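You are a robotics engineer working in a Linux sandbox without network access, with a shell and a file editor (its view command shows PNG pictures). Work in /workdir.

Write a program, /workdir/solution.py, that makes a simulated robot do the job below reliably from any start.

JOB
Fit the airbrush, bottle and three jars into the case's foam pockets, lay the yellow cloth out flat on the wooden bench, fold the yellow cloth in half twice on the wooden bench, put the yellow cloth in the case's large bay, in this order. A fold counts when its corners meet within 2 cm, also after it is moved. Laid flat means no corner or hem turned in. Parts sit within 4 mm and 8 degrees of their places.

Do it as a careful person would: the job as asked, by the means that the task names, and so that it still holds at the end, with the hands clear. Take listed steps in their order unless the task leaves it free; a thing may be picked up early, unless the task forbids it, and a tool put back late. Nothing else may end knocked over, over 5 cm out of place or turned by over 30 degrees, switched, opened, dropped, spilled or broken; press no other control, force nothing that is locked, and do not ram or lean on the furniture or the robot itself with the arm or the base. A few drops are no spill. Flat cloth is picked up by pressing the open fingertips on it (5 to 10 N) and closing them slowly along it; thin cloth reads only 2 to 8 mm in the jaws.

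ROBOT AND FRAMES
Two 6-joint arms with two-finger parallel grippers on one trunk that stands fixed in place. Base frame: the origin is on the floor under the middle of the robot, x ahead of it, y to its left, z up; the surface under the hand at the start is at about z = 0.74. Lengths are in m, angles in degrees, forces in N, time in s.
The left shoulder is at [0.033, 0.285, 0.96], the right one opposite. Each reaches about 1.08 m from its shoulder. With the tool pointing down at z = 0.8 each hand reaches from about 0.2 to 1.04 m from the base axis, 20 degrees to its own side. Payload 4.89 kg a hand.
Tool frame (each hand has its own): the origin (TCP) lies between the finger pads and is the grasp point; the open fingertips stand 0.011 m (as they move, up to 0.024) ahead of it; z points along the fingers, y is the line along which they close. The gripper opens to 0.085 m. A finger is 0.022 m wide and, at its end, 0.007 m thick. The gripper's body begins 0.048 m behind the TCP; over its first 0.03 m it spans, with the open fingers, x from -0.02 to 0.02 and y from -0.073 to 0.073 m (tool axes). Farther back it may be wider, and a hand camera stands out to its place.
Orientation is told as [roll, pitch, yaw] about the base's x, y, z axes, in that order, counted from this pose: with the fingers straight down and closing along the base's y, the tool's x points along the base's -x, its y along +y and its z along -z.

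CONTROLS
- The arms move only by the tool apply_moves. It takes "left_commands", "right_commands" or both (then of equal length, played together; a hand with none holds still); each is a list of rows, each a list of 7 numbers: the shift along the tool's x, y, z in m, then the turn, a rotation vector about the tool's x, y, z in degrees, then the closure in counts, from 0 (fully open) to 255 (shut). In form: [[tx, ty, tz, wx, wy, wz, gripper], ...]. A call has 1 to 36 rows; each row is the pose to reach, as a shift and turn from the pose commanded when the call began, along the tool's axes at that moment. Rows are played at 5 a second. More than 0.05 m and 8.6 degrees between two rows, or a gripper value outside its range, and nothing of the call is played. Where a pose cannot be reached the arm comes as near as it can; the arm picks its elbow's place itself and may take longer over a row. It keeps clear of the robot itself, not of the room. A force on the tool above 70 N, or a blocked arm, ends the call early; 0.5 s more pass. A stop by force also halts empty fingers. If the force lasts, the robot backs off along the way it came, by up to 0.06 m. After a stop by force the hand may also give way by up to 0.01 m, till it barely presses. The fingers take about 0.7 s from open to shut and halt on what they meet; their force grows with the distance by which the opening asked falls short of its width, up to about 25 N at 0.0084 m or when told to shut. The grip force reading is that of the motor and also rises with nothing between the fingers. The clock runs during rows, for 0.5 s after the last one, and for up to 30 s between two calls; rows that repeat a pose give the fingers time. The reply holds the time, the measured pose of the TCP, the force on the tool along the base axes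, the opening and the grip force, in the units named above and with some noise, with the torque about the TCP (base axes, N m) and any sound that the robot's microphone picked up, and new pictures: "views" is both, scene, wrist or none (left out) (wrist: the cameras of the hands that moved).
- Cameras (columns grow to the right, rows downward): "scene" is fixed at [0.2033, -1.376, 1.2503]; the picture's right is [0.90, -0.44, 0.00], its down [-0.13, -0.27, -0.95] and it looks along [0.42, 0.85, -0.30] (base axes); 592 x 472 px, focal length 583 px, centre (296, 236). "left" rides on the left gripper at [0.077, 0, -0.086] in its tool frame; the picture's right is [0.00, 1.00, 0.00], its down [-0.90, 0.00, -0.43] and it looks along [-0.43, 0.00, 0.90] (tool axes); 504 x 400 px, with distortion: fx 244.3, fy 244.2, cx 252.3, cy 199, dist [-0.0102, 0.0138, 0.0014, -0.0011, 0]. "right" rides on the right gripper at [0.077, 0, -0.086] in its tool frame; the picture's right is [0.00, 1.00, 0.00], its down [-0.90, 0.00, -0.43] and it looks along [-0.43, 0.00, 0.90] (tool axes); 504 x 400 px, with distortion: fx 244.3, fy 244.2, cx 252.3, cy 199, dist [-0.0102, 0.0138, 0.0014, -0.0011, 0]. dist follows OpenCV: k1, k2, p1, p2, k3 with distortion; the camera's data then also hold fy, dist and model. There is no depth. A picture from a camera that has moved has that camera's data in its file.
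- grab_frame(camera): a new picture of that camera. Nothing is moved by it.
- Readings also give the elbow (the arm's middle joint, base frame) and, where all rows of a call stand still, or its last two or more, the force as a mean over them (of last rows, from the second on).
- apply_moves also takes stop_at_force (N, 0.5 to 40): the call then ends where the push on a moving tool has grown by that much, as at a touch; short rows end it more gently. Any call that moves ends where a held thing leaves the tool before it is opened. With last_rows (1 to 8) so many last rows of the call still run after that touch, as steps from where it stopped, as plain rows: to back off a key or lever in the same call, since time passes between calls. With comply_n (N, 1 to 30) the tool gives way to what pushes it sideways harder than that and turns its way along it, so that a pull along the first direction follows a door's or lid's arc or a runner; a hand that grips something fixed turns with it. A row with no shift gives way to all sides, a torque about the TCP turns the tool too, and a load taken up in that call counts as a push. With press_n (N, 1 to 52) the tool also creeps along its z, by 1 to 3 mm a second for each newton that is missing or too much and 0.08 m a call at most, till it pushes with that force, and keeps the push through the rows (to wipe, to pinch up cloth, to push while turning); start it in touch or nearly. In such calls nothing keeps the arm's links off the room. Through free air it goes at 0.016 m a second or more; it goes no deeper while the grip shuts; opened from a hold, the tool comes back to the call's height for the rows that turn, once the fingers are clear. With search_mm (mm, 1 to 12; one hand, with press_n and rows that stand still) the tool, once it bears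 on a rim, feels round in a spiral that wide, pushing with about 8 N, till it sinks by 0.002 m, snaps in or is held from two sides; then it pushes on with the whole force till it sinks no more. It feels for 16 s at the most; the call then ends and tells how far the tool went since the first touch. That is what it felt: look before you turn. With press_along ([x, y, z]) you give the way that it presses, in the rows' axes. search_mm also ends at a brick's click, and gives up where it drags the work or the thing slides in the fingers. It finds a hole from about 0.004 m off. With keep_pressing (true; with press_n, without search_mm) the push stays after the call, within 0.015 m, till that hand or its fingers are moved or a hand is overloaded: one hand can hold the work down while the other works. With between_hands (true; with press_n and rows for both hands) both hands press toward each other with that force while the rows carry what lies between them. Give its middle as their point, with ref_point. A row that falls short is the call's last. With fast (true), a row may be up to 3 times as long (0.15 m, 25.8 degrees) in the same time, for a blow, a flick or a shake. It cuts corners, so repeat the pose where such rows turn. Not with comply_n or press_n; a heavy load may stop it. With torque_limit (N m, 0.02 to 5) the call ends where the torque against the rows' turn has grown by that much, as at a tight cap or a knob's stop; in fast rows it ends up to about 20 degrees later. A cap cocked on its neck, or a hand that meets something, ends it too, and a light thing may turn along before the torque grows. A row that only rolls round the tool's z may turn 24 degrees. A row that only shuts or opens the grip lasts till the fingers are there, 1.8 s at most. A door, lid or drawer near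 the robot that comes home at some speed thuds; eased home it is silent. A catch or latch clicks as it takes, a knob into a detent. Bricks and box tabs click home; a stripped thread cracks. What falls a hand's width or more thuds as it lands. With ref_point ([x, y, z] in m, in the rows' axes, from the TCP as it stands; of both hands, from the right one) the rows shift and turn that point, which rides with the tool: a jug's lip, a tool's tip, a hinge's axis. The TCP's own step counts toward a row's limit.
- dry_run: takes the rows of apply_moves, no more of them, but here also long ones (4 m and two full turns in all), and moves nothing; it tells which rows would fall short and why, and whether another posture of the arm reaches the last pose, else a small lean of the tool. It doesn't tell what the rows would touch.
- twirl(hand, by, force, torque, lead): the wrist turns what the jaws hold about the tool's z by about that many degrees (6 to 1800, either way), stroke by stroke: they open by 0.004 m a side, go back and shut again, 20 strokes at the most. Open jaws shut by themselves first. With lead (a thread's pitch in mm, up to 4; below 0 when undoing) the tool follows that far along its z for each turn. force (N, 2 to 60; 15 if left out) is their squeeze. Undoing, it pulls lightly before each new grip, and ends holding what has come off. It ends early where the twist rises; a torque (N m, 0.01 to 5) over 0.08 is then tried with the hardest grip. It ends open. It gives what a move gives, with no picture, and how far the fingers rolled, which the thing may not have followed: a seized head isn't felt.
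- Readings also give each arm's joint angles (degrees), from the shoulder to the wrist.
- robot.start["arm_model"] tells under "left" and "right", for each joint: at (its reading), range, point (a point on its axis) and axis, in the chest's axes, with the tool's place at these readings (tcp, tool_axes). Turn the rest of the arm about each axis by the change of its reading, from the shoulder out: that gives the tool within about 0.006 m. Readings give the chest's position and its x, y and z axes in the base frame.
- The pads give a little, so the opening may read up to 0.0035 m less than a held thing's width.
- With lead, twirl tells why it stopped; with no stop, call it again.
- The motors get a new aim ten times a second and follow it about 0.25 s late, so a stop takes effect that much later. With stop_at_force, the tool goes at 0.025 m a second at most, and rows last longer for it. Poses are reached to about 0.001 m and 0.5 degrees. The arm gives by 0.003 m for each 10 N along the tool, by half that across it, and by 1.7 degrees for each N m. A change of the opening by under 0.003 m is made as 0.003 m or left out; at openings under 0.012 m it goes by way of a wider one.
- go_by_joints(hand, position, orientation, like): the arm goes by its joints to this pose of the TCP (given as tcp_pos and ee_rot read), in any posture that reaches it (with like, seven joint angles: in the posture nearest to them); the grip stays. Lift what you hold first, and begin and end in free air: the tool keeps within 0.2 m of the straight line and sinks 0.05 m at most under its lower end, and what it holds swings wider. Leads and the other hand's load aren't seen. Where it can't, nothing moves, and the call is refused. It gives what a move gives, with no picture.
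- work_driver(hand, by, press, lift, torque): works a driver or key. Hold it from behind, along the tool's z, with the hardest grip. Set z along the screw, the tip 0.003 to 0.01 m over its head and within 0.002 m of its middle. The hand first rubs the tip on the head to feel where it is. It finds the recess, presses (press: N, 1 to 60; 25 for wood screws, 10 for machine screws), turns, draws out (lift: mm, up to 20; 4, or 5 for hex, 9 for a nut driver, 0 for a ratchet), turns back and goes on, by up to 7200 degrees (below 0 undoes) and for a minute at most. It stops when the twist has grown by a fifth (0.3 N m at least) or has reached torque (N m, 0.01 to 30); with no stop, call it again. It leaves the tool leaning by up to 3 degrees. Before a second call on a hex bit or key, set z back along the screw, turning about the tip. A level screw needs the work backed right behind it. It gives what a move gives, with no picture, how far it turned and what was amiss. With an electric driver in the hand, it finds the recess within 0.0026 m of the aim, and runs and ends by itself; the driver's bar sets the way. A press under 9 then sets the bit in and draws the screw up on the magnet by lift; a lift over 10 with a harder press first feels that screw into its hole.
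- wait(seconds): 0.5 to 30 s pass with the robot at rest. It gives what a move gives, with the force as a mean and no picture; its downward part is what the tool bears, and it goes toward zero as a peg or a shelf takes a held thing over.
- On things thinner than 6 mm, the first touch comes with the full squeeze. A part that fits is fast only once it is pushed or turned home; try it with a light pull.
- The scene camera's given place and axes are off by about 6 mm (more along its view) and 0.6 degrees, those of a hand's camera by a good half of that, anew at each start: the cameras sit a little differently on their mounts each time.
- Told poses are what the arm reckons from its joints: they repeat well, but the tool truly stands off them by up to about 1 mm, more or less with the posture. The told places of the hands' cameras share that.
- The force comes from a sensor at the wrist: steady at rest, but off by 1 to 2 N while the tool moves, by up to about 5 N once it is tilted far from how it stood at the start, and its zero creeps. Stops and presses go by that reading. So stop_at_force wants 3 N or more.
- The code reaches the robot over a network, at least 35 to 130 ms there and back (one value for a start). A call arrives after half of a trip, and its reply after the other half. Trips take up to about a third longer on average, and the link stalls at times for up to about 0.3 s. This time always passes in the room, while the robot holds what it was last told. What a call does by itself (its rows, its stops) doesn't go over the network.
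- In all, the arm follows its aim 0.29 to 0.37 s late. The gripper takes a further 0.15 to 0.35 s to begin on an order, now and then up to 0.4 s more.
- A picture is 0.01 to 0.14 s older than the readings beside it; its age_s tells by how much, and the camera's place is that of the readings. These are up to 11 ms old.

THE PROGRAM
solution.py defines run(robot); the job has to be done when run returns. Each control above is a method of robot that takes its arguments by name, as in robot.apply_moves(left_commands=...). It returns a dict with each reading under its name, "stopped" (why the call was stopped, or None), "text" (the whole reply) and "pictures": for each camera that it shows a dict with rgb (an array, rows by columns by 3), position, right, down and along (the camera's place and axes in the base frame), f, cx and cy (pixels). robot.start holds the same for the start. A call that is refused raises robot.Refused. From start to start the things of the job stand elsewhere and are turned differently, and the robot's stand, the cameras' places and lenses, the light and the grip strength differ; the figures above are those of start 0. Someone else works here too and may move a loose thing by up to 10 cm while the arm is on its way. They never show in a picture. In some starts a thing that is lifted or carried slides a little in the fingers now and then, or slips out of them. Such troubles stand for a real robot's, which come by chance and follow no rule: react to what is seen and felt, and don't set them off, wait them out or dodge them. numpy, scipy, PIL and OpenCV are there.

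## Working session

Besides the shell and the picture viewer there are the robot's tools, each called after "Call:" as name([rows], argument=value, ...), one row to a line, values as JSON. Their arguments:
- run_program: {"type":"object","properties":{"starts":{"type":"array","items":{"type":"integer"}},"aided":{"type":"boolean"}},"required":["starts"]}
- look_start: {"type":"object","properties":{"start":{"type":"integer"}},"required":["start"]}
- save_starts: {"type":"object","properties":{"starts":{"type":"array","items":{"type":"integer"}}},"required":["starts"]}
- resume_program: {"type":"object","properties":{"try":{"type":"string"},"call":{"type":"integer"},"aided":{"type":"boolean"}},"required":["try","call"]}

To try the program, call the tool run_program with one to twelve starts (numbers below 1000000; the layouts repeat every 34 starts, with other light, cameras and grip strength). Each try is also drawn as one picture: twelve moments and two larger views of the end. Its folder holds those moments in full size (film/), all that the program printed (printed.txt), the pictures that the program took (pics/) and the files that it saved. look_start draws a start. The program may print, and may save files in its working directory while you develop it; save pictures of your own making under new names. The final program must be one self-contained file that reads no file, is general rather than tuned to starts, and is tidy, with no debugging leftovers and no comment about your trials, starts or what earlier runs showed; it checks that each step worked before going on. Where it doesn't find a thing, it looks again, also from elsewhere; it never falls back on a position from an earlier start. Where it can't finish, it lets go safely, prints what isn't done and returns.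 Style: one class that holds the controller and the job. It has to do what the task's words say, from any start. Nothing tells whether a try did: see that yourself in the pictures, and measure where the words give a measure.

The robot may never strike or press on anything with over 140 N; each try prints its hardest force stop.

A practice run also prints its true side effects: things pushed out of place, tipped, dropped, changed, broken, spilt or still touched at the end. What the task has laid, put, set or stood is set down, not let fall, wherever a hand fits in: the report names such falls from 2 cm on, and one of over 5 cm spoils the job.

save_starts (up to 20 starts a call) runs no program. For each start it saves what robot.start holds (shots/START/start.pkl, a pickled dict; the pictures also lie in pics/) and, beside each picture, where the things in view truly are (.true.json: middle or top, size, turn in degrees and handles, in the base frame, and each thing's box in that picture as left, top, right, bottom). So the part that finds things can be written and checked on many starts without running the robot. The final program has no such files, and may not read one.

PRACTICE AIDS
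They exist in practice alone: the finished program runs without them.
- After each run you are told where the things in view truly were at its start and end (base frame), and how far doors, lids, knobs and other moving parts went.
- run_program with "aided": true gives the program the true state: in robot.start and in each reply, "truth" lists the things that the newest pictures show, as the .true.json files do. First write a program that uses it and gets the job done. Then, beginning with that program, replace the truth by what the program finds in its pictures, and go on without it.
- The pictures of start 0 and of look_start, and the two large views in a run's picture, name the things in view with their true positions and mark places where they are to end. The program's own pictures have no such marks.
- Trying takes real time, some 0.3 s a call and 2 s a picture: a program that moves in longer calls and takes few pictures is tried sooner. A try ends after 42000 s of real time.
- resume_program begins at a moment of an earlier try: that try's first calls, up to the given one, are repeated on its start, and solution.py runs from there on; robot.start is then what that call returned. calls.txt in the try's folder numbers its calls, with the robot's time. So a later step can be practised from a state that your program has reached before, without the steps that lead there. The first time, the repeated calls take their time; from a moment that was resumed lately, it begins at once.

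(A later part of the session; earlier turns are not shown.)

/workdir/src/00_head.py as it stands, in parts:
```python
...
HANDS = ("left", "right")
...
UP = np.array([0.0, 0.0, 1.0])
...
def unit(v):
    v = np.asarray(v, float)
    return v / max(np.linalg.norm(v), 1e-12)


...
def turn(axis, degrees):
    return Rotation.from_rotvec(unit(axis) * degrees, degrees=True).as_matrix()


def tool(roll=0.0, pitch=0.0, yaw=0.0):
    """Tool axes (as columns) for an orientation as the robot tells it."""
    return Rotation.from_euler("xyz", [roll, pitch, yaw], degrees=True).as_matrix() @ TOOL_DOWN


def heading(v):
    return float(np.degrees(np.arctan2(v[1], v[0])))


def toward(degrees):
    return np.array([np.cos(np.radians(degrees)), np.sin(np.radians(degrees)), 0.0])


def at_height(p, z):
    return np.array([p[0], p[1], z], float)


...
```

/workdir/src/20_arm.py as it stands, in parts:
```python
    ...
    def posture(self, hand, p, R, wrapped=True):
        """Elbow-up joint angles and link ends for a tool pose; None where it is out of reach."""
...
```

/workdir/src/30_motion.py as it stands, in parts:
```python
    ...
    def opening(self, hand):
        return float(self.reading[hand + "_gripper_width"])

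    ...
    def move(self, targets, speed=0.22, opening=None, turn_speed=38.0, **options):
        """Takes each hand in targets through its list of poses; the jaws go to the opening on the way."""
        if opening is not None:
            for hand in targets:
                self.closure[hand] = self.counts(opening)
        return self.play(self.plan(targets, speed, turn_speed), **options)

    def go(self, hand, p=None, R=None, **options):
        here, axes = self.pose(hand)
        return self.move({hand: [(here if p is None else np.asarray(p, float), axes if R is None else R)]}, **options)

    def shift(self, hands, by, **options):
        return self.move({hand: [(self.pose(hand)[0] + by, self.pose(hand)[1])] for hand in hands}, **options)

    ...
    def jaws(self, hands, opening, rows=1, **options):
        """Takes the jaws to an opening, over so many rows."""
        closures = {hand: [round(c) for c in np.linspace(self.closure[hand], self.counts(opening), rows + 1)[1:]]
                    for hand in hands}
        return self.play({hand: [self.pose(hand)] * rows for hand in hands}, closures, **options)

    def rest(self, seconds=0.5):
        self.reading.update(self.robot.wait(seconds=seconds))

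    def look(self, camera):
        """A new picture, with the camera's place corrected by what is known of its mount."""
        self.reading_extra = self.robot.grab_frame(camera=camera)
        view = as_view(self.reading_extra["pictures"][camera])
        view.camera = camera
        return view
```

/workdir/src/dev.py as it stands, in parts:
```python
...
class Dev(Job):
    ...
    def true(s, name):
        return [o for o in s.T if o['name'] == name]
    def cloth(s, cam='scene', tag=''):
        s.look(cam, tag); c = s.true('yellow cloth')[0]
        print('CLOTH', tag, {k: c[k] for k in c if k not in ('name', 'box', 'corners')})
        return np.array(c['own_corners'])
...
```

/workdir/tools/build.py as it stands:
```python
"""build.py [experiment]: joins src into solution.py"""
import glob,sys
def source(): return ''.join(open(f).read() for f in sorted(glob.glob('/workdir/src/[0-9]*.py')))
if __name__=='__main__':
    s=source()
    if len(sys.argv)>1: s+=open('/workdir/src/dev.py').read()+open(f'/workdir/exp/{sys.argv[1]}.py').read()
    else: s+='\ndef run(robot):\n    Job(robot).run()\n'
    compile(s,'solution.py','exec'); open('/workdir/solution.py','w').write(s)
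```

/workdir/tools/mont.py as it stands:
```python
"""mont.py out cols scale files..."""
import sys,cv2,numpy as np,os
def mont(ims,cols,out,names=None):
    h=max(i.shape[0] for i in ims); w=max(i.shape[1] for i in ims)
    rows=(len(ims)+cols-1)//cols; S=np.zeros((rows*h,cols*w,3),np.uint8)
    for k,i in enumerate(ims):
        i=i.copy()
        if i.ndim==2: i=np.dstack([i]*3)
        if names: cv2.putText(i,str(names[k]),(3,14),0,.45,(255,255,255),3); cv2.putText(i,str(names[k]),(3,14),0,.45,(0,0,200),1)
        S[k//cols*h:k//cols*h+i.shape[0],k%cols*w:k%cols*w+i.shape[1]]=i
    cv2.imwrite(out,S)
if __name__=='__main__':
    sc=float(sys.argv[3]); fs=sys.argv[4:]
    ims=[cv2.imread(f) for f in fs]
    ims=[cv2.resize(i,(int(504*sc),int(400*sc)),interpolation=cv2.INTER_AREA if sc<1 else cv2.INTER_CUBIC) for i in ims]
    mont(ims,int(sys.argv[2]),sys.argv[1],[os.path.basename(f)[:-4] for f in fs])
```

Call:
run_program(starts=[12,16], aided=true)

```text
start 12: the program ran to its end; ended at 87 s after 48 calls; force stops 0; side effects: none; picture: runs/004_start12/film.png
truly, at the start (base frame, m): airbrush case middle [0.681, -0.431, 0.755], turned -158.0 degrees; airbrush middle [0.538, 0.312, 0.755], turned -79.0 degrees; mixing jar middle [0.636, 0.482, 0.756], turned -173.0 degrees; mixing jar middle [0.573, 0.471, 0.756], turned -171.0 degrees; mixing jar middle [0.735, 0.217, 0.763], turned 26.0 degrees; cleaner bottle middle [0.702, 0.351, 0.79], turned -102.0 degrees; yellow cloth middle [0.691, 0.009, 0.765], its own corners [[0.661, -0.017, 0.744], [0.746, -0.104, 0.741], [0.694, 0.101, 0.775], [0.652, 0.119, 0.741]], 21% lying open; wooden bench top [0.845, -0.005, 0.74], turned -90.0 degrees; case's large bay top [0.705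, -0.492, 0.744], turned -158.0 degrees; airbrush board middle [0.603, 0.325, 0.744], turned -79.0 degrees
truly, at the end (base frame, m): airbrush case middle [0.681, -0.431, 0.755], turned -158.0 degrees; airbrush middle [0.538, 0.312, 0.755], turned -79.0 degrees; mixing jar middle [0.636, 0.482, 0.756], turned -173.0 degrees; mixing jar middle [0.573, 0.471, 0.756], turned -171.0 degrees; mixing jar middle [0.736, 0.219, 0.763], turned 26.0 degrees; cleaner bottle middle [0.702, 0.351, 0.79], turned -102.0 degrees; yellow cloth middle [0.568, 0.042, 0.758], its own corners [[0.643, 0.021, 0.741], [0.719, 0.037, 0.741], [0.518, 0.073, 0.771], [0.595, 0.13, 0.741]], 22% lying open; wooden bench top [0.845, -0.005, 0.74], turned -90.0 degrees; case's large bay top [0.705, -0.492, 0.744], turned -158.0 degrees; airbrush board middle [0.603, 0.325, 0.744], turned -79.0 degrees
[-0.2, 0.3, 0.0] 
   [45/146] l [0.6954, 0.0874, 0.7859] [-0.2, -0.3, 89.5] w=0.04 F=[-0.2, 0.5, 0.2] 
   [47/162] l [0.6955, 0.0868, 0.7647] [0.0, 0.1, 89.5] w=0.04 F=[-0.2, 0.7, 2.3] stopped in row 1 (left hand): the force on the tool changed by as much as was asked; the commanded pose now lies on the row's line, as far along as the tool got
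   [50/200] l [0.6953, 0.0867, 0.7667] [-0.3, 0.1, 89.3] w=0.004 F=[-1.5, 1.1, 8.8] 
w 0.004
   [54/259] l [0.6951, 0.2029, 0.7964] [0.3, 0.3, 0.0] w=0.0036 F=[-0.4, 0.2, -0.1] 
CLOTH one {'centre': [0.675, 0.109, 0.762], 'top_z': 0.812, 'own_corners': [[0.653, 0.003, 0.747], [0.775, -0.024, 0.741], [0.709, 0.202, 0.788], [0.662, 0.207, 0.742]], 'lies_open': 0.28}
   [58/297] r [0.7616, -0.0181, 0.8593] [0.0, 0.0, -23.4] w=0.0404 F=[-0.5, 0.5, 0.0] 
   [59/316] r [0.7606, -0.0184, 0.7852] [0.0, 0.0, -23.5] w=0.0404 F=[-0.8, -0.3, 0.5] 
   [61/340] r [0.7614, -0.0174, 0.7639] [0.1, 0.0, -23.4] w=0.0404 F=[0.1, 0.3, 2.2] stopped in row 1 (right hand): the force on the tool changed by as much as was asked; the commanded pose now lies on the row's line, as far along as the tool got
   [65/389] r [0.7616, -0.0179, 0.7655] [0.2, 0.1, -23.5] w=0.0 F=[-0.6, 0.5, 8.5] 
w 0.0
   [68/422] l [0.6743, 0.169, 0.8799] [0.3, 0.3, 0.1] w=0.0036 F=[-0.1, 0.8, 0.2] | r [0.7224, -0.0622, 0.8541] [-0.1, -0.1, -16.9] w=0.0 F=[0.2, 0.2, -0.4] stopped in row 4 (right hand): the held thing left the tool; the commanded pose is now the measured one
CLOTH two {'centre': [0.664, 0.103, 0.792], 'top_z': 0.894, 'own_corners': [[0.646, 0.007, 0.743], [0.787, 0.016, 0.743], [0.689, 0.169, 0.871], [0.686, 0.208, 0.741]], 'lies_open': 0.24}
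   [77/531] l [0.502, 0.079, 0.7683] [-0.3, -0.7, 0.2] w=0.0036 F=[3.7, 1.2, 14.8] | r [0.5006, -0.1798, 0.7638] [0.0, -0.1, 0.1] w=0.0 F=[2.0, 0.3, 5.4] 
   [80/568] l [0.5012, 0.0785, 0.7706] [-0.4, -0.7, 0.3] w=0.0295 F=[0.1, 0.9, 1.1] | r [0.4998, -0.18, 0.7639] [0.0, 0.2, 0.1] w=0.03 F=[0.3, -0.2, 0.7] 
   [82/580] l [0.5011, 0.0786, 0.862] [0.0, -0.2, -0.2] w=0.0295 F=[-0.4, 0.4, 0.3] | r [0.4997, -0.1799, 0.8623] [0.0, 0.2, 0.1] w=0.03 F=[-0.1, 0.0, 0.1] 
   [84/583] l [0.4991, 0.3501, 0.9999] [-0.1, -0.2, -0.2] w=0.0295 F=[-0.2, 0.0, 0.3] 
   [86/588] r [0.6994, -0.05, 0.961] [-0.1, 19.9, -0.2] w=0.0848 F=[0.5, -0.1, 1.5] 
CLOTH end {'centre': [0.568, 0.042, 0.758], 'top_z': 0.804, 'own_corners': [[0.643, 0.021, 0.741], [0.719, 0.037, 0.741], [0.518, 0.073, 0.771], [0.595, 0.13, 0.741]], 'lies_open': 0.22}

start 16: the program ran to its end; ended at 90 s after 48 calls; force stops 0; side effects: none; picture: runs/004_start16/film.png
truly, at the start (base frame, m): airbrush case middle [0.602, -0.236, 0.755], turned 177.0 degrees; airbrush middle [0.569, 0.385, 0.755], turned -89.0 degrees; mixing jar middle [0.632, 0.474, 0.771], turned 79.0 degrees; mixing jar middle [0.528, 0.534, 0.756], turned -3.0 degrees; mixing jar middle [0.801, 0.385, 0.756], turned -92.0 degrees; cleaner bottle middle [0.749, 0.331, 0.79], turned -88.0 degrees; yellow cloth middle [0.71, 0.031, 0.764], its own corners [[0.684, 0.049, 0.741], [0.747, -0.045, 0.75], [0.77, 0.105, 0.779], [0.711, 0.147, 0.741]], 21% lying open; wooden bench top [0.845, 0.045, 0.74], turned -90.0 degrees; case's large bay top [0.598, -0.302, 0.744], turned 177.0 degrees; airbrush board middle [0.634, 0.387, 0.744], turned -89.0 degrees
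truly, at the end (base frame, m): airbrush case middle [0.552, -0.249, 0.755], turned 179.0 degrees; airbrush middle [0.569, 0.385, 0.755], turned -89.0 degrees; mixing jar middle [0.632, 0.474, 0.771], turned 79.0 degrees; mixing jar middle [0.528, 0.534, 0.756], turned -3.0 degrees; mixing jar middle [0.801, 0.385, 0.756], turned -92.0 degrees; cleaner bottle middle [0.749, 0.331, 0.79], turned -88.0 degrees; yellow cloth middle [0.653, 0.05, 0.753], its own corners [[0.738, 0.024, 0.741], [0.727, -0.002, 0.762], [0.461, 0.085, 0.78], [0.677, 0.066, 0.747]], 30% lying open; wooden bench top [0.845, 0.045, 0.74], turned -90.0 degrees; case's large bay top [0.551, -0.315, 0.744], turned 179.0 degrees; airbrush board middle [0.634, 0.387, 0.744], turned -89.0 degrees
-0.2] 
   [49/343] l [0.8418, 0.053, 0.7853] [0.1, -0.1, 47.7] w=0.04 F=[1.0, 0.8, 1.0] 
   [51/351] l [0.8417, 0.0528, 0.7639] [0.2, -0.1, 47.7] w=0.04 F=[0.4, 1.0, 2.4] stopped in row 1 (left hand): the force on the tool changed by as much as was asked; the commanded pose now lies on the row's line, as far along as the tool got
   [55/387] l [0.8418, 0.0529, 0.7653] [0.2, 0.0, 47.6] w=0.002 F=[-1.4, 1.6, 7.3] 
w 0.002
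   [59/420] l [0.8525, 0.1644, 0.7965] [0.1, 0.0, -0.1] w=0.002 F=[-0.3, -0.5, 0.1] 
CLOTH one {'centre': [0.78, 0.001, 0.763], 'top_z': 0.804, 'own_corners': [[0.748, -0.024, 0.741], [0.843, -0.129, 0.741], [0.865, 0.164, 0.786], [0.725, -0.055, 0.741]], 'lies_open': 0.32}
   [62/454] r [0.8325, -0.1186, 0.8594] [-0.1, 0.3, -43.5] w=0.0403 F=[-0.3, -0.1, 0.2] 
   [63/469] r [0.8325, -0.119, 0.7855] [0.1, -0.5, -43.5] w=0.0403 F=[0.1, -0.1, 0.8] 
   [65/490] r [0.8326, -0.1192, 0.764] [0.3, 0.1, -43.1] w=0.0403 F=[-0.1, -0.3, 2.2] stopped in row 1 (right hand): the force on the tool changed by as much as was asked; the commanded pose now lies on the row's line, as far along as the tool got
   [69/535] r [0.833, -0.1184, 0.7655] [0.1, -0.3, -43.0] w=0.0 F=[1.0, 0.5, 6.0] 
w 0.0
   [71/562] l [0.7998, 0.1451, 0.8642] [0.1, 0.0, -0.1] w=0.002 F=[0.2, 0.8, 0.6] | r [0.7844, -0.1329, 0.8371] [-0.1, -0.1, -33.3] w=0.0 F=[-0.2, 0.0, -0.8] stopped in row 3 (right hand): the held thing left the tool; the commanded pose is now the measured one
CLOTH two {'centre': [0.77, 0.003, 0.772], 'top_z': 0.859, 'own_corners': [[0.748, -0.024, 0.741], [0.865, -0.106, 0.741], [0.812, 0.145, 0.853], [0.724, -0.054, 0.741]], 'lies_open': 0.28}
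   [80/649] l [0.5007, 0.0801, 0.7671] [-0.1, -0.5, -0.1] w=0.002 F=[3.4, 1.8, 10.5] | r [0.512, -0.1784, 0.788] [0.4, -2.0, -0.3] w=0.0 F=[19.6, 1.2, 61.3] 
   [83/680] l [0.5003, 0.0799, 0.7684] [-0.1, -0.5, 0.0] w=0.0301 F=[0.9, 0.1, -0.4] | r [0.5113, -0.1784, 0.788] [0.3, -1.8, -0.3] w=0.0301 F=[-0.7, -0.2, -0.1] 
   [85/691] l [0.5009, 0.0801, 0.8622] [-0.3, 0.0, 0.0] w=0.0301 F=[0.3, 1.6, -0.3] | r [0.5033, -0.1795, 0.8607] [-0.1, -0.4, 0.2] w=0.0301 F=[-0.8, -0.1, -0.6] 
   [88/696] l [0.4996, 0.3492, 1.002] [0.0, 0.0, 0.0] w=0.0301 F=[0.2, 0.6, 0.4] 
   [90/701] r [0.7, -0.0513, 0.9593] [0.0, 20.0, -0.1] w=0.0851 F=[0.7, -0.5, 0.1] 
CLOTH end {'centre': [0.653, 0.05, 0.753], 'top_z': 0.789, 'own_corners': [[0.738, 0.024, 0.741], [0.727, -0.002, 0.762], [0.461, 0.085, 0.78], [0.677, 0.066, 0.747]], 'lies_open': 0.3}
```

```bash
cd /workdir; cut -c1-200 runs/004_start12/printed.txt | head -28; grep CLOTH runs/004_start16/printed.txt; cd runs; python3 ../tools/mont.py ../v/a.png 4 1 $(ls 004_start12/pics/0*.png | grep -v 000_)
```

```text
CLOTH  {'centre': [0.691, 0.009, 0.765], 'top_z': 0.822, 'own_corners': [[0.661, -0.017, 0.744], [0.746, -0.104, 0.741], [0.694, 0.101, 0.775], [0.652, 0.119, 0.741]], 'lies_open': 0.21}
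   [3/7] r [0.746, -0.1034, 0.8798] [0.0, 0.0, 0.0] w=0.0852 F=[-0.3, 0.3, 0.8] 
   [6/13] r [0.7396, -0.0907, 0.8596] [-0.1, -0.1, -64.0] w=0.04 F=[-0.1, 0.3, 0.5] 
   [8/16] r [0.7397, -0.0907, 0.7854] [-0.1, -0.1, -63.9] w=0.04 F=[-0.2, 0.5, 0.2] 
   [9/25] r [0.739, -0.0899, 0.764] [0.1, 0.1, -64.3] w=0.04 F=[-0.4, 0.5, 1.8] stopped in row 1 (right hand): the force on the tool changed by as much as was asked; the commanded pose now lies on the
   [12/52] r [0.7393, -0.0901, 0.7652] [0.3, 0.3, -64.3] w=0.0 F=[-1.6, 0.1, 8.2] 
w 0.0
   [15/70] r [0.739, -0.0904, 0.8116] [0.3, 0.3, -64.3] w=0.0 F=[-0.3, 0.4, 0.2] 
   [18/79] r [0.6207, -0.0489, 1.2203] [-0.2, 0.0, 0.0] w=0.0 F=[0.1, -0.2, 0.4] | l [0.6197, 0.1999, 1.0003] [0.1, 0.0, -0.1] w=0.0852 F=[0.0, 0.3, 0.7] 
   [22/87] l [0.6202, 0.1702, 0.9498] [-0.1, -35.2, -90.0] w=0.0852 F=[0.5, 1.6, -0.6] 
CLOTH hang {'centre': [0.694, 0.011, 0.763], 'top_z': 0.812, 'own_corners': [[0.661, -0.016, 0.746], [0.755, -0.108, 0.741], [0.695, 0.102, 0.773], [0.652, 0.119, 0.741]], 'lies_open': 0.22}
   [27/101] l [0.4202, 0.0989, 0.9499] [0.2, -35.0, -35.0] w=0.0852 F=[1.2, 2.9, 0.3] 
   [29/107] l [0.5503, 0.3007, 1.049] [-0.1, 0.1, -0.2] w=0.0852 F=[0.0, 0.3, 0.1] 
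   [32/113] r [0.754, -0.049, 1.1783] [-0.1, -0.2, 0.0] w=0.0 F=[-0.2, 0.4, 0.7]  right hand out of reach, approached as far as the arm can: row 7 (row 7: joint 3 at its end (1 is at the shoulder); sh
   [34/118] r [0.754, -0.0495, 1.1783] [-0.1, -0.1, 0.0] w=0.04 F=[-0.1, 0.4, 0.4] 
   [34/120] r [0.7531, -0.0502, 1.1812] [-0.1, -0.3, 0.0] w=0.04 F=[-0.1, -0.1, 0.7]  right hand out of reach, approached as far as the arm can: row 1 (row 1: joint 3 at its end (1 is at the shoulder)
   [37/125] r [0.7, -0.0494, 0.9605] [0.2, 20.0, 0.1] w=0.0852 F=[0.8, 0.0, 1.8] 
CLOTH laid {'centre': [0.694, 0.011, 0.763], 'top_z': 0.812, 'own_corners': [[0.661, -0.016, 0.746], [0.755, -0.108, 0.741], [0.695, 0.102, 0.773], [0.652, 0.119, 0.741]], 'lies_open': 0.22}
pair (2, 1) [0.695 0.102 0.773] [ 0.755 -0.108  0.741]
   [40/134] r [0.5499, -0.3499, 0.9996] [0.0, 0.1, 0.1] w=0.0852 F=[-0.5, 0.4, -0.3] 
   [43/141] l [0.6954, 0.0872, 0.8598] [0.1, 0.1, 89.5] w=0.04 F=[-0.2, 0.3, 0.0] 
   [45/146] l [0.6954, 0.0874, 0.7859] [-0.2, -0.3, 89.5] w=0.04 F=[-0.2, 0.5, 0.2] 
   [47/162] l [0.6955, 0.0868, 0.7647] [0.0, 0.1, 89.5] w=0.04 F=[-0.2, 0.7, 2.3] stopped in row 1 (left hand): the force on the tool changed by as much as was asked; the commanded pose now lies on th
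   [50/200] l [0.6953, 0.0867, 0.7667] [-0.3, 0.1, 89.3] w=0.004 F=[-1.5, 1.1, 8.8] 
w 0.004
   [54/259] l [0.6951, 0.2029, 0.7964] [0.3, 0.3, 0.0] w=0.0036 F=[-0.4, 0.2, -0.1] 
CLOTH one {'centre': [0.675, 0.109, 0.762], 'top_z': 0.812, 'own_corners': [[0.653, 0.003, 0.747], [0.775, -0.024, 0.741], [0.709, 0.202, 0.788], [0.662, 0.207, 0.742]], 'lies_open': 0.28}
   [58/297] r [0.7616, -0.0181, 0.8593] [0.0, 0.0, -23.4] w=0.0404 F=[-0.5, 0.5, 0.0] 
CLOTH  {'centre': [0.71, 0.031, 0.764], 'top_z': 0.82, 'own_corners': [[0.684, 0.049, 0.741], [0.747, -0.045, 0.75], [0.77, 0.105, 0.779], [0.711, 0.147, 0.741]], 'lies_open': 0.21}
CLOTH hang {'centre': [0.591, -0.051, 1.076], 'top_z': 1.21, 'own_corners': [[0.588, -0.021, 0.914], [0.622, -0.115, 1.043], [0.616, 0.03, 1.089], [0.558, -0.049, 0.935]], 'lies_open': 0.12}
CLOTH laid {'centre': [0.753, -0.044, 0.766], 'top_z': 0.837, 'own_corners': [[0.752, -0.024, 0.741], [0.829, -0.128, 0.741], [0.852, 0.064, 0.741], [0.732, -0.056, 0.741]], 'lies_open': 0.25}
CLOTH one {'centre': [0.78, 0.001, 0.763], 'top_z': 0.804, 'own_corners': [[0.748, -0.024, 0.741], [0.843, -0.129, 0.741], [0.865, 0.164, 0.786], [0.725, -0.055, 0.741]], 'lies_open': 0.32}
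CLOTH two {'centre': [0.77, 0.003, 0.772], 'top_z': 0.859, 'own_corners': [[0.748, -0.024, 0.741], [0.865, -0.106, 0.741], [0.812, 0.145, 0.853], [0.724, -0.054, 0.741]], 'lies_open': 0.28}
CLOTH end {'centre': [0.653, 0.05, 0.753], 'top_z': 0.789, 'own_corners': [[0.738, 0.024, 0.741], [0.727, -0.002, 0.762], [0.461, 0.085, 0.78], [0.677, 0.066, 0.747]], 'lies_open': 0.3}
```

View /workdir/v/a.png

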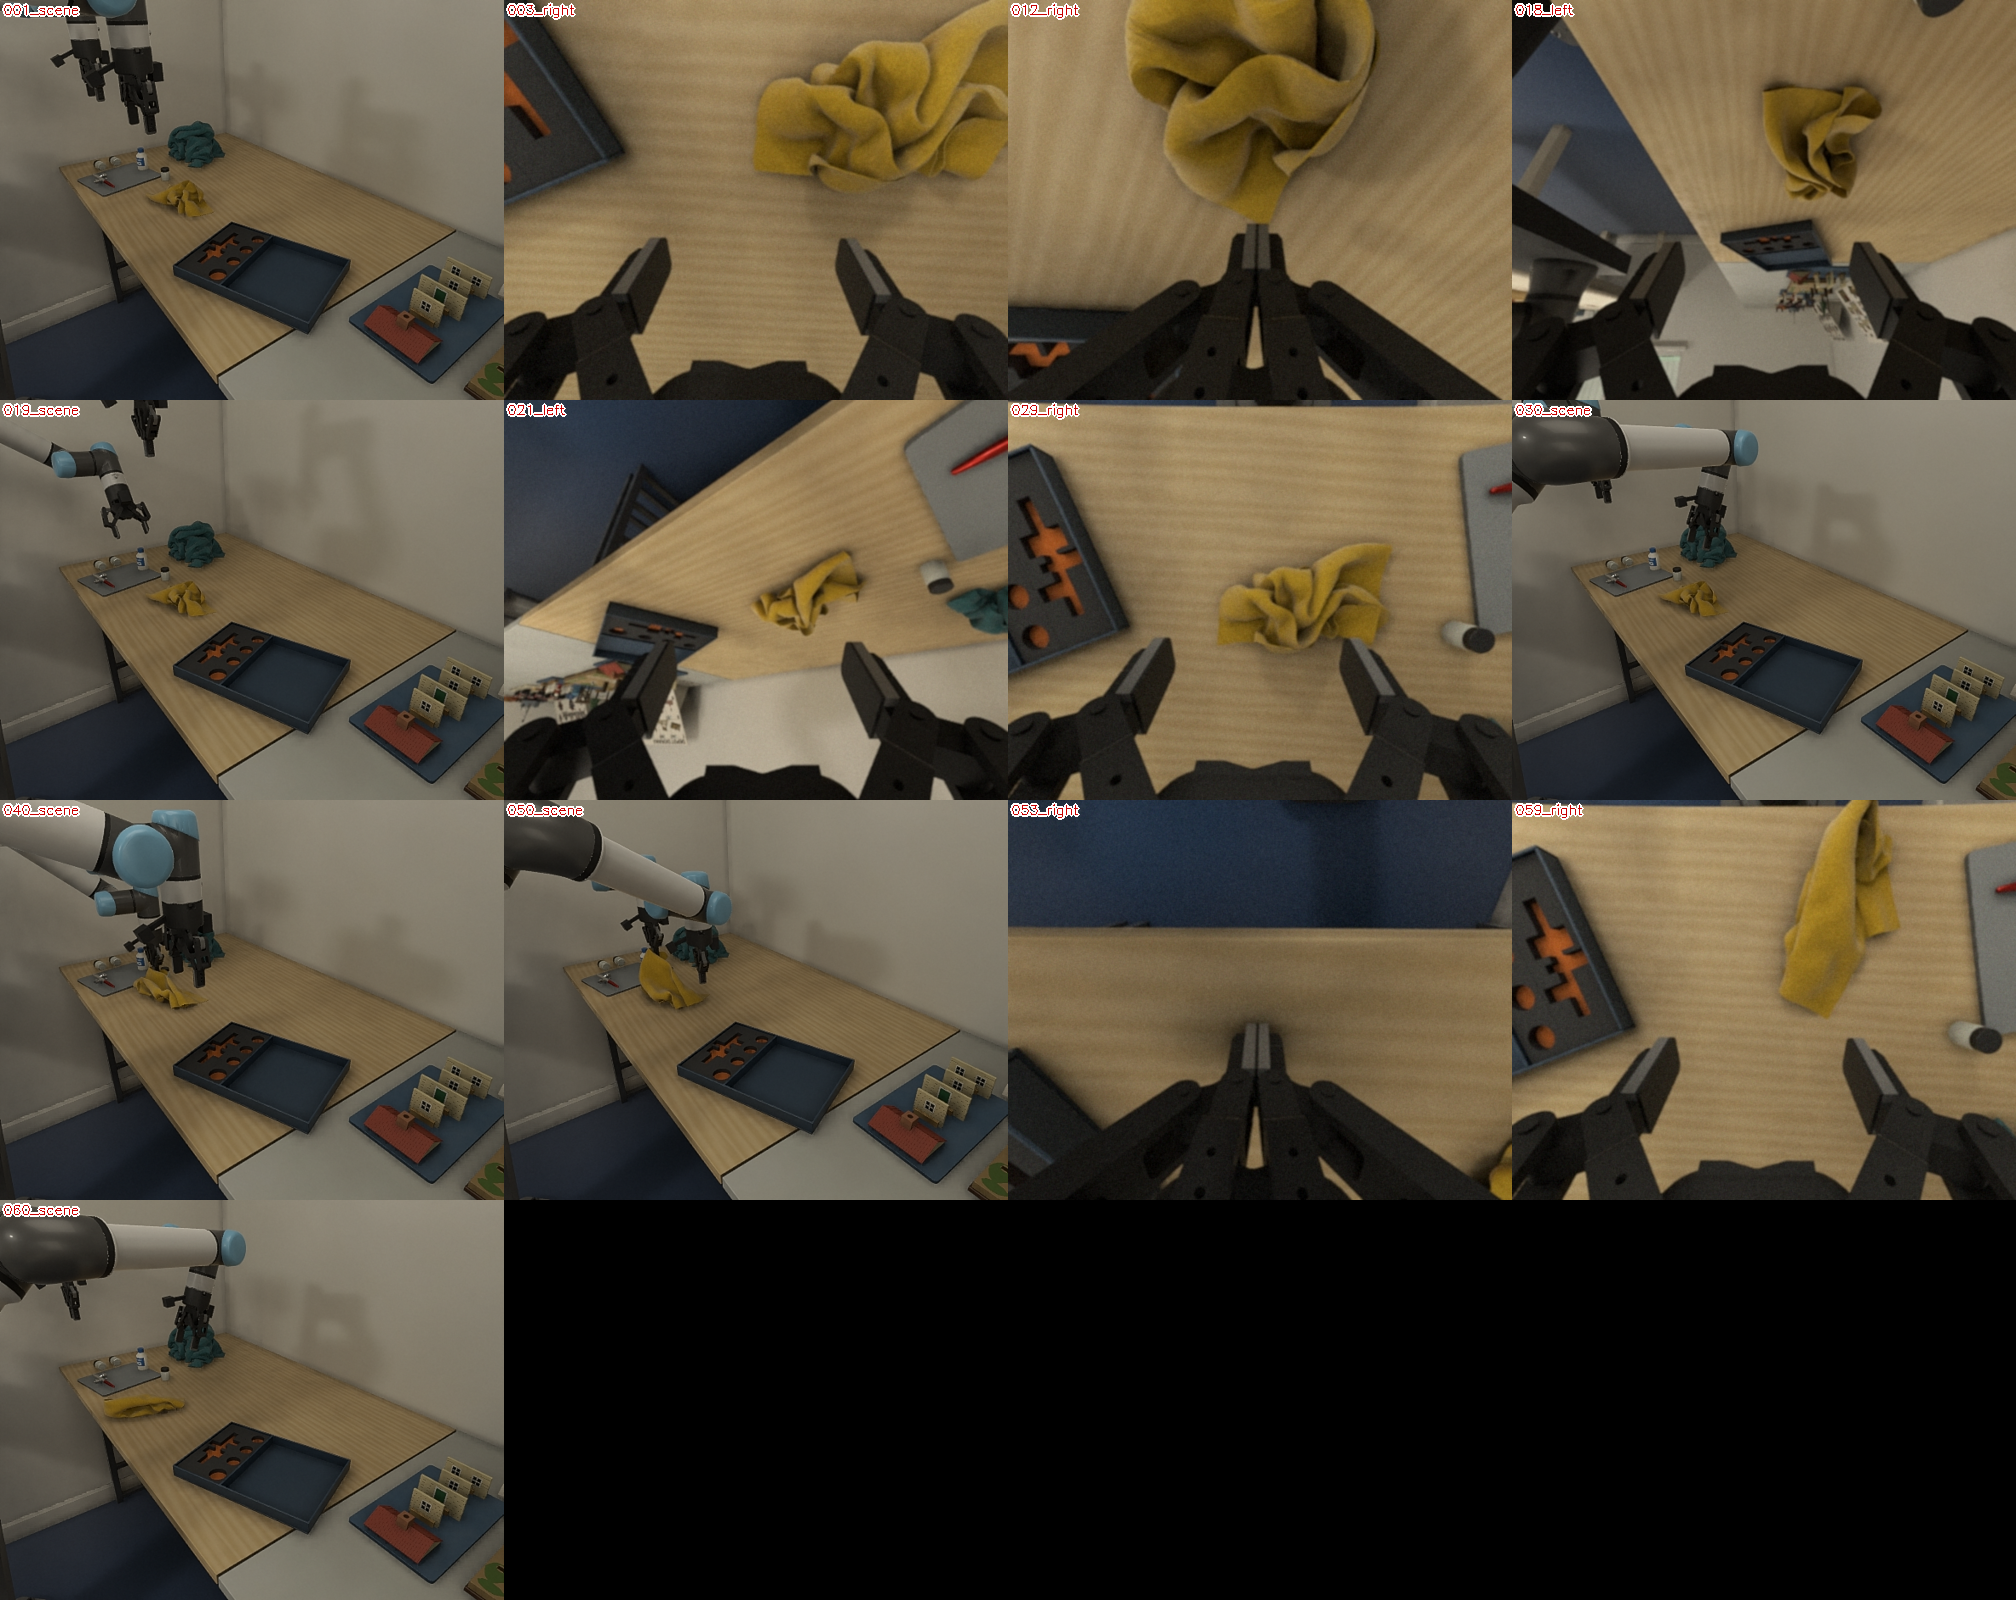

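```bash
cd /workdir; cut -c1-150 runs/004_start16/printed.txt | head -18; cd runs; python3 ../tools/mont.py ../v/a.png 4 .9 $(ls 004_start16/pics/0*.png | grep -v 000_ | sed -n '2,9p')
```

```text
CLOTH  {'centre': [0.71, 0.031, 0.764], 'top_z': 0.82, 'own_corners': [[0.684, 0.049, 0.741], [0.747, -0.045, 0.75], [0.77, 0.105, 0.779], [0.711, 0.1
   [3/6] r [0.7469, -0.0446, 0.88] [0.0, 0.1, 0.0] w=0.0851 F=[-0.1, -0.1, 0.1] 
   [6/13] r [0.7406, -0.0319, 0.86] [0.1, -0.1, -64.0] w=0.04 F=[-0.3, 0.0, -0.3] 
   [7/20] r [0.741, -0.0307, 0.7853] [0.1, -0.1, -63.9] w=0.04 F=[-0.4, -0.2, 0.4] 
   [9/39] r [0.7404, -0.0311, 0.7677] [0.0, 0.0, -64.0] w=0.04 F=[-0.1, 0.5, 2.2] stopped in row 1 (right hand): the force on the tool changed by as m
   [17/148] r [0.7406, -0.0308, 0.7679] [-0.1, 0.4, -64.2] w=0.0043 F=[-1.2, -0.3, 8.0] 
w 0.0043
   [21/181] r [0.7396, -0.0311, 0.8146] [0.0, 0.2, -64.2] w=0.0023 F=[-0.3, -0.2, -0.6] 
   [24/211] r [0.6202, -0.0501, 1.2199] [-0.1, -0.1, 0.2] w=0.0023 F=[0.0, 0.3, -0.8] | l [0.6201, 0.2005, 1.0001] [0.0, 0.0, 0.0] w=0.0851 F=[0.0, 0.
   [28/239] l [0.6201, 0.1693, 0.9498] [-0.3, -34.9, -89.7] w=0.0851 F=[-1.1, 1.5, -0.3] 
CLOTH hang {'centre': [0.591, -0.051, 1.076], 'top_z': 1.21, 'own_corners': [[0.588, -0.021, 0.914], [0.622, -0.115, 1.043], [0.616, 0.03, 1.089], [0.
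   [32/274] l [0.4192, 0.1015, 0.9499] [0.1, -35.3, -35.3] w=0.0851 F=[0.1, 0.1, -0.7] 
   [35/293] l [0.5505, 0.2991, 1.0494] [-0.2, -0.2, -0.2] w=0.0851 F=[0.4, 0.6, -0.2] 
   [37/311] r [0.7549, -0.0501, 1.1782] [-0.1, -0.2, 0.1] w=0.0023 F=[-0.1, -0.6, -0.6]  right hand out of reach, approached as far as the arm can: ro
   [38/322] r [0.7546, -0.0502, 1.178] [-0.1, -0.1, 0.1] w=0.0403 F=[-0.4, -0.3, -0.3] 
   [39/326] r [0.7535, -0.0506, 1.1807] [0.0, -0.2, 0.1] w=0.0403 F=[-0.2, -0.2, -1.0]  right hand out of reach, approached as far as the arm can: row
   [42/330] r [0.7009, -0.0493, 0.9602] [0.2, 20.0, 0.0] w=0.0848 F=[0.9, -0.7, -0.2] 
CLOTH laid {'centre': [0.753, -0.044, 0.766], 'top_z': 0.837, 'own_corners': [[0.752, -0.024, 0.741], [0.829, -0.128, 0.741], [0.852, 0.064, 0.741], [
```

View /workdir/v/a.png

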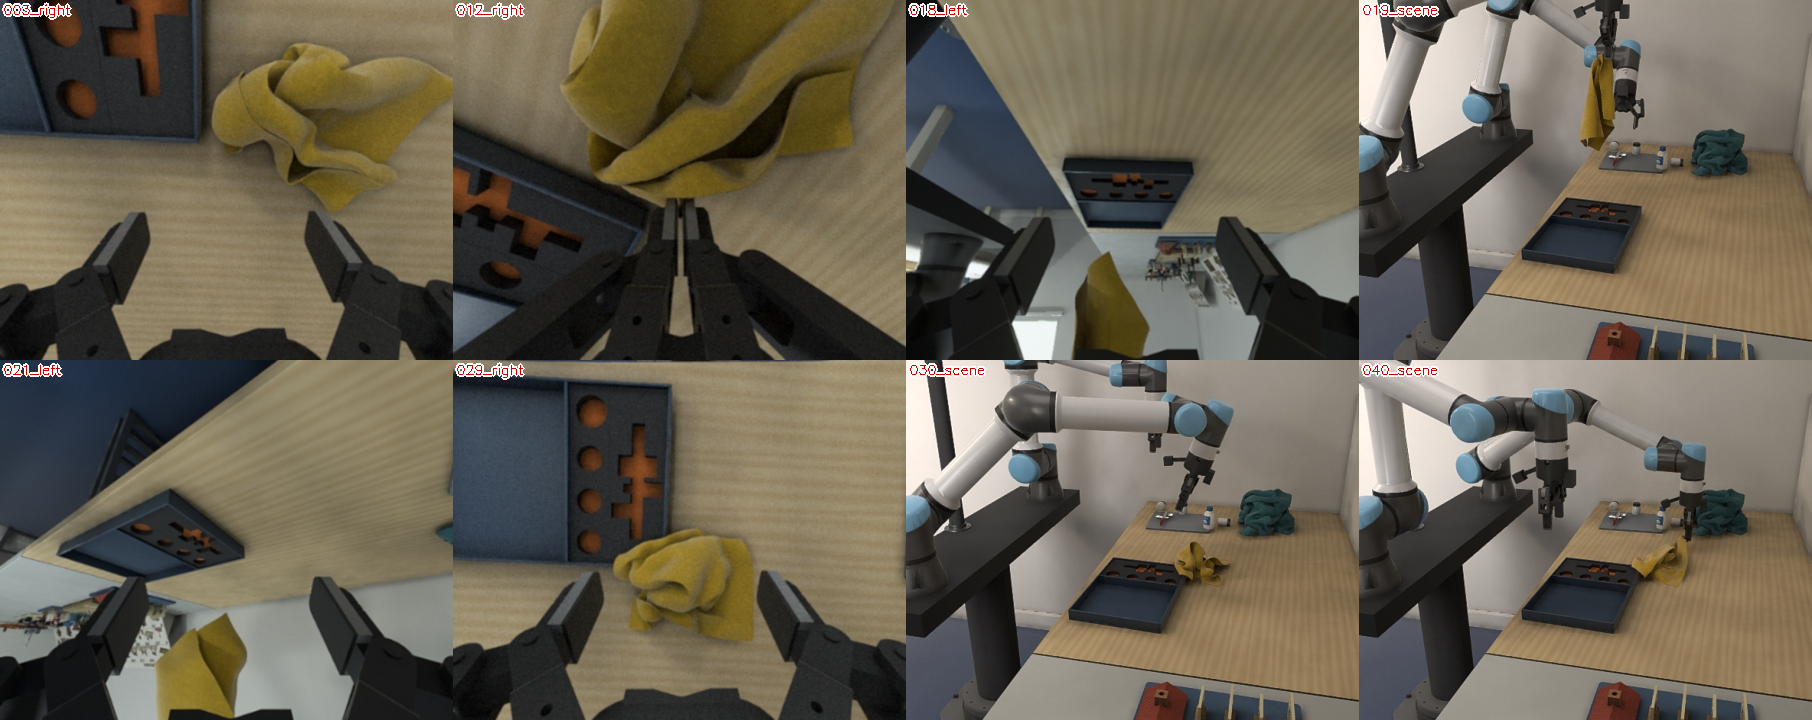

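```bash
cd /workdir; cat > exp/common.py <<'E'
def which_start(j):
    import os
    return int(os.getcwd().split('start')[-1].split('_')[0])
def corridor(j):
    b=j.true('wooden bench')[0]['top']; cs=j.true('airbrush case')[0]; bd=j.true('airbrush board')[0]
    ext=lambda o: abs(np.sin(np.radians(o['yaw'])))*o['size'][0]/2+abs(np.cos(np.radians(o['yaw'])))*o['size'][1]/2
    lo,hi=cs['centre'][1]+ext(cs),bd['centre'][1]-ext(bd)
    print('corridor',lo,hi,'edge',b[0]-.395)
    return b[0]-.395,(lo+hi)/2
def grip_axes(j,h,p,closing,pref=None):
    "tool down, jaws closing along `closing`, camera toward pref"
    pref=(np.array([-.3,1,0]) if h=='left' else np.array([-.3,-1,0])) if pref is None else pref
    best=None
    for yaw in (heading(closing)-90,heading(closing)+90):
        R=tool(0,0,yaw); q=j.posture(h,at_height(p,.77),R)
        if q is None or abs(q.joints[5])>165: continue
        if best is None or R[:,0]@pref>best[:,0]@pref: best=R
    return best
def quick(j,t,**k): return j.move(t,speed=.4,turn_speed=75,fast=True,**k)
def pinch(j,spots,w=0.03,n=7,above=.85,low=.772):
    P={h:(p,grip_axes(j,h,p,c)) for h,(p,c) in spots.items()}
    quick(j,{h:[(at_height(p,above),R)] for h,(p,R) in P.items()},opening=w)
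    j.move({h:[(at_height(p,low),R)] for h,(p,R) in P.items()},speed=.12)
    j.jaws(list(P),0.0,rows=5,press_n=n)
    j.shift(list(P),[0,0,.03],speed=.1)
    print('PINCH',{h:j.opening(h) for h in P})
    return {h:j.opening(h)>0.0006 for h in P}
def overhead(j,h,x,y,z=1.12,tag='',other=None):
    R=tool(0,12,0); t={h:[(np.array([x-.02,y,z])-R@[.077,0,-.086],R)]}
    if other: t.update(other)
    quick(j,t); return j.cloth(h,tag)
PARK={'left':(np.array([.45,.42,1.0]),tool(0,0,-45)),'right':(np.array([.45,-.35,1.0]),tool(0,0,45))}
def spread(j,x0,yc,half,L=.28):
    "both hands hold; hang, stretch, lay outward with trailing hem at x0"
    pose=lambda x,z,hf=half:{h:(np.array([x,yc+s*hf,z]),tool(0,0,-s*90)) for h,s in(('left',1),('right',-1))}
    def path(*ws,**k): return j.move({h:[w[h] for w in ws] for h in HANDS},**k)
    j.shift(HANDS,[0,0,.08])
    ok=path(pose(x0-.05,1.12,half-.015)); ok=ok and path(pose(x0-.05,1.12),speed=.05); j.cloth('scene','stretched')
    if not ok: return False
    path(pose(x0-.03,.764+L),pose(x0+L-.03,.785),pose(x0+L,.769),speed=.15)
    j.look('right','held low')
    j.jaws(HANDS,0.03,rows=2)
    path(pose(x0+L+.01,.80),pose(x0+L+.01,.86))
    return True
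E
cat > exp/c2.py <<'E'
exec(open('/workdir/exp/common.py').read())
def spot(c,a,b,V):
    "corner c, a along the held hem, b along the other"
    d=unit(a+b)
    if V==0: return c+.018*a+.024*b, b
    if V==1: return c+.032*d, np.cross(UP,d)
    if V==2: return c+.036*d, d
    if V==3: return c+.024*a+.018*b, a
def experiment(j):
    s=which_start(j); V=[5,12,16,18,10,14,20,39,46,50,52,44].index(s)%4; print('VARIANT',V)
    edge,yc=corridor(j); x0=edge+.06
    C=j.cloth(); mid=np.array(j.true('yellow cloth')[0]['centre'])
    overhead(j,'left',mid[0],mid[1],tag='heap',other={'right':[PARK['right']]})
    for att in range(3):
        C=np.array(j.true('yellow cloth')[0]['own_corners']); k=3
        d=unit((mid-C[k])*[1,1,0])
        if pinch(j,{'left':spot(C[k],turn(UP,45)@d,turn(UP,-45)@d,(1+att+(V==2))%4)},above=.87)['left']: break
        j.cloth('left','missed')
    H=np.array([.58,yc,1.22]); hd=55
    R=tool(0,-55,hd); cam=at_height(H,1.03)-.36*toward(hd)
    j.move({'left':[(at_height(j.pose('left')[0],1.0),j.pose('left')[1]),(H,tool(0,0,-120))],'right':[PARK['right'],(cam-R@[.077,0,-.086],R)]}); j.rest(.5)
    j.cloth('right','hang')
    for yaw in (-60,0,60):
        j.go('left',H,tool(0,0,yaw),turn_speed=42); j.cloth('right','hang')
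    # lay from the corner, toward the robot, and keep hold
    j.move({'left':[(np.array([x0+.30,yc,1.15]),tool(0,-20,0))],'right':[PARK['right']]})
    j.move({'left':[(np.array([x0+.02,yc+.04,.82]),tool(0,0,-45)),(np.array([x0-.04,yc+.06,.785]),tool(0,0,-45))]},speed=.15)
    R=tool(0,0,70); quick(j,{'right':[(np.array([x0+.24,yc-.14,1.08])-R@[.077,0,-.086],R)]}); C=j.cloth('right','cone')
    for att in range(2):
        m=min((0,2),key=lambda i:C[i,1]-2*C[i,2]); mid=np.array(j.true('yellow cloth')[0]['centre'])
        d=unit(unit((C[3]-C[m])*[1,1,0])+.7*unit((mid-C[m])*[1,1,0]))
        if pinch(j,{'right':(C[m]+.022*d,np.cross(UP,d) if att else d)},w=.04,low=.775)['right']: break
        C=j.cloth('right','missed')
    if not spread(j,x0,yc,.125): j.jaws(HANDS,.04)
    for rnd in range(2):
        C=overhead(j,'right',x0+.15,yc,tag='laid',other={'left':[PARK['left']]})
        if rnd==1 and j.true('yellow cloth')[0]['lies_open']>.93: break
        e=min(((i,(i+t)%4) for i in range(4) for t in(1,-1)),key=lambda e:C[e[0],0]+C[e[1],0]-(C[e[0],1]-C[e[1],1]))
        mid=np.array(j.true('yellow cloth')[0]['centre'])
        a=unit((C[e[1]]-C[e[0]])*[1,1,0]); b=np.cross(UP,a); b*=np.sign(b@(mid-C[e[0]]))
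        ok=pinch(j,{'left':spot(C[e[0]],a,b,V),'right':spot(C[e[1]],-a,b,V)})
        j.cloth('right','pinched')
        if not all(ok.values()): j.jaws(HANDS,.04); V=(V+1)%4; continue
        if not spread(j,x0,yc,.127): j.jaws(HANDS,.04)
    else: C=overhead(j,'right',x0+.15,yc,tag='laid',other={'left':[PARK['left']]})
    if j.true('yellow cloth')[0]['lies_open']<.85: return
    print('FLAT AT',j.reading['clock'])
    o=np.argsort(C[:,0]); far=sorted(o[2:],key=lambda i:-C[i,1]); near=sorted(o[:2],key=lambda i:-C[i,1])
    a=unit((C[far[1]]-C[far[0]])*[1,1,0]); b=unit((C[near[0]]-C[far[0]])*[1,1,0])
    sp={'left':spot(C[far[0]],a,b,V),'right':spot(C[far[1]],-a,b,V)}
    pinch(j,sp); j.cloth('right','pinched')
    T={}
    for h,f,n in(('left',far[0],near[0]),('right',far[1],near[1])):
        p,R=j.pose(h); D=(C[n]-C[f])*[1,1,0]; D=D-unit(D)*2*((sp[h][0]-C[f])@unit(D))
        T[h]=[(at_height(sp[h][0]+D*t,.769+z),R) for t,z in((.12,.06),(.3,.10),(.5,.115),(.7,.095),(.88,.05),(1,.005))]
    j.move(T,speed=.12); j.cloth('right','fold held'); j.jaws(HANDS,.03,rows=2); j.shift(HANDS,[0,0,.08])
    C=overhead(j,'right',x0+.1,yc,tag='fold1',other={'left':[PARK['left']]})
    m=(C[far[1]]+C[near[1]])/2-.07*b; a=unit((C[near[0]]-C[near[1]])*[1,1,0])
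    p=m+a*(.022,.012,.03,.0)[V]; pinch(j,{'right':(p,a)},w=(.03,.04,.045,.04)[V]); j.cloth('right','pinched2')
    R=j.pose('right')[1]; D=a*.255
    j.move({'right':[(at_height(p+D*t,.773+z),R) for t,z in((.12,.06),(.3,.10),(.5,.115),(.7,.095),(.88,.05),(1,.005))]},speed=.12)
    j.cloth('right','fold2 held'); j.jaws(['right'],.03,rows=2); j.shift(['right'],[0,0,.08])
    overhead(j,'right',x0+.1,yc,tag='fold2')
E
python3 tools/build.py c2; (while true; do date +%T; free -m | sed -n 2p; ls -d runs/005* 2>/dev/null | wc -l; sleep 120; done > v/mon.txt 2>&1 &) 
```

```text
(no output)
```

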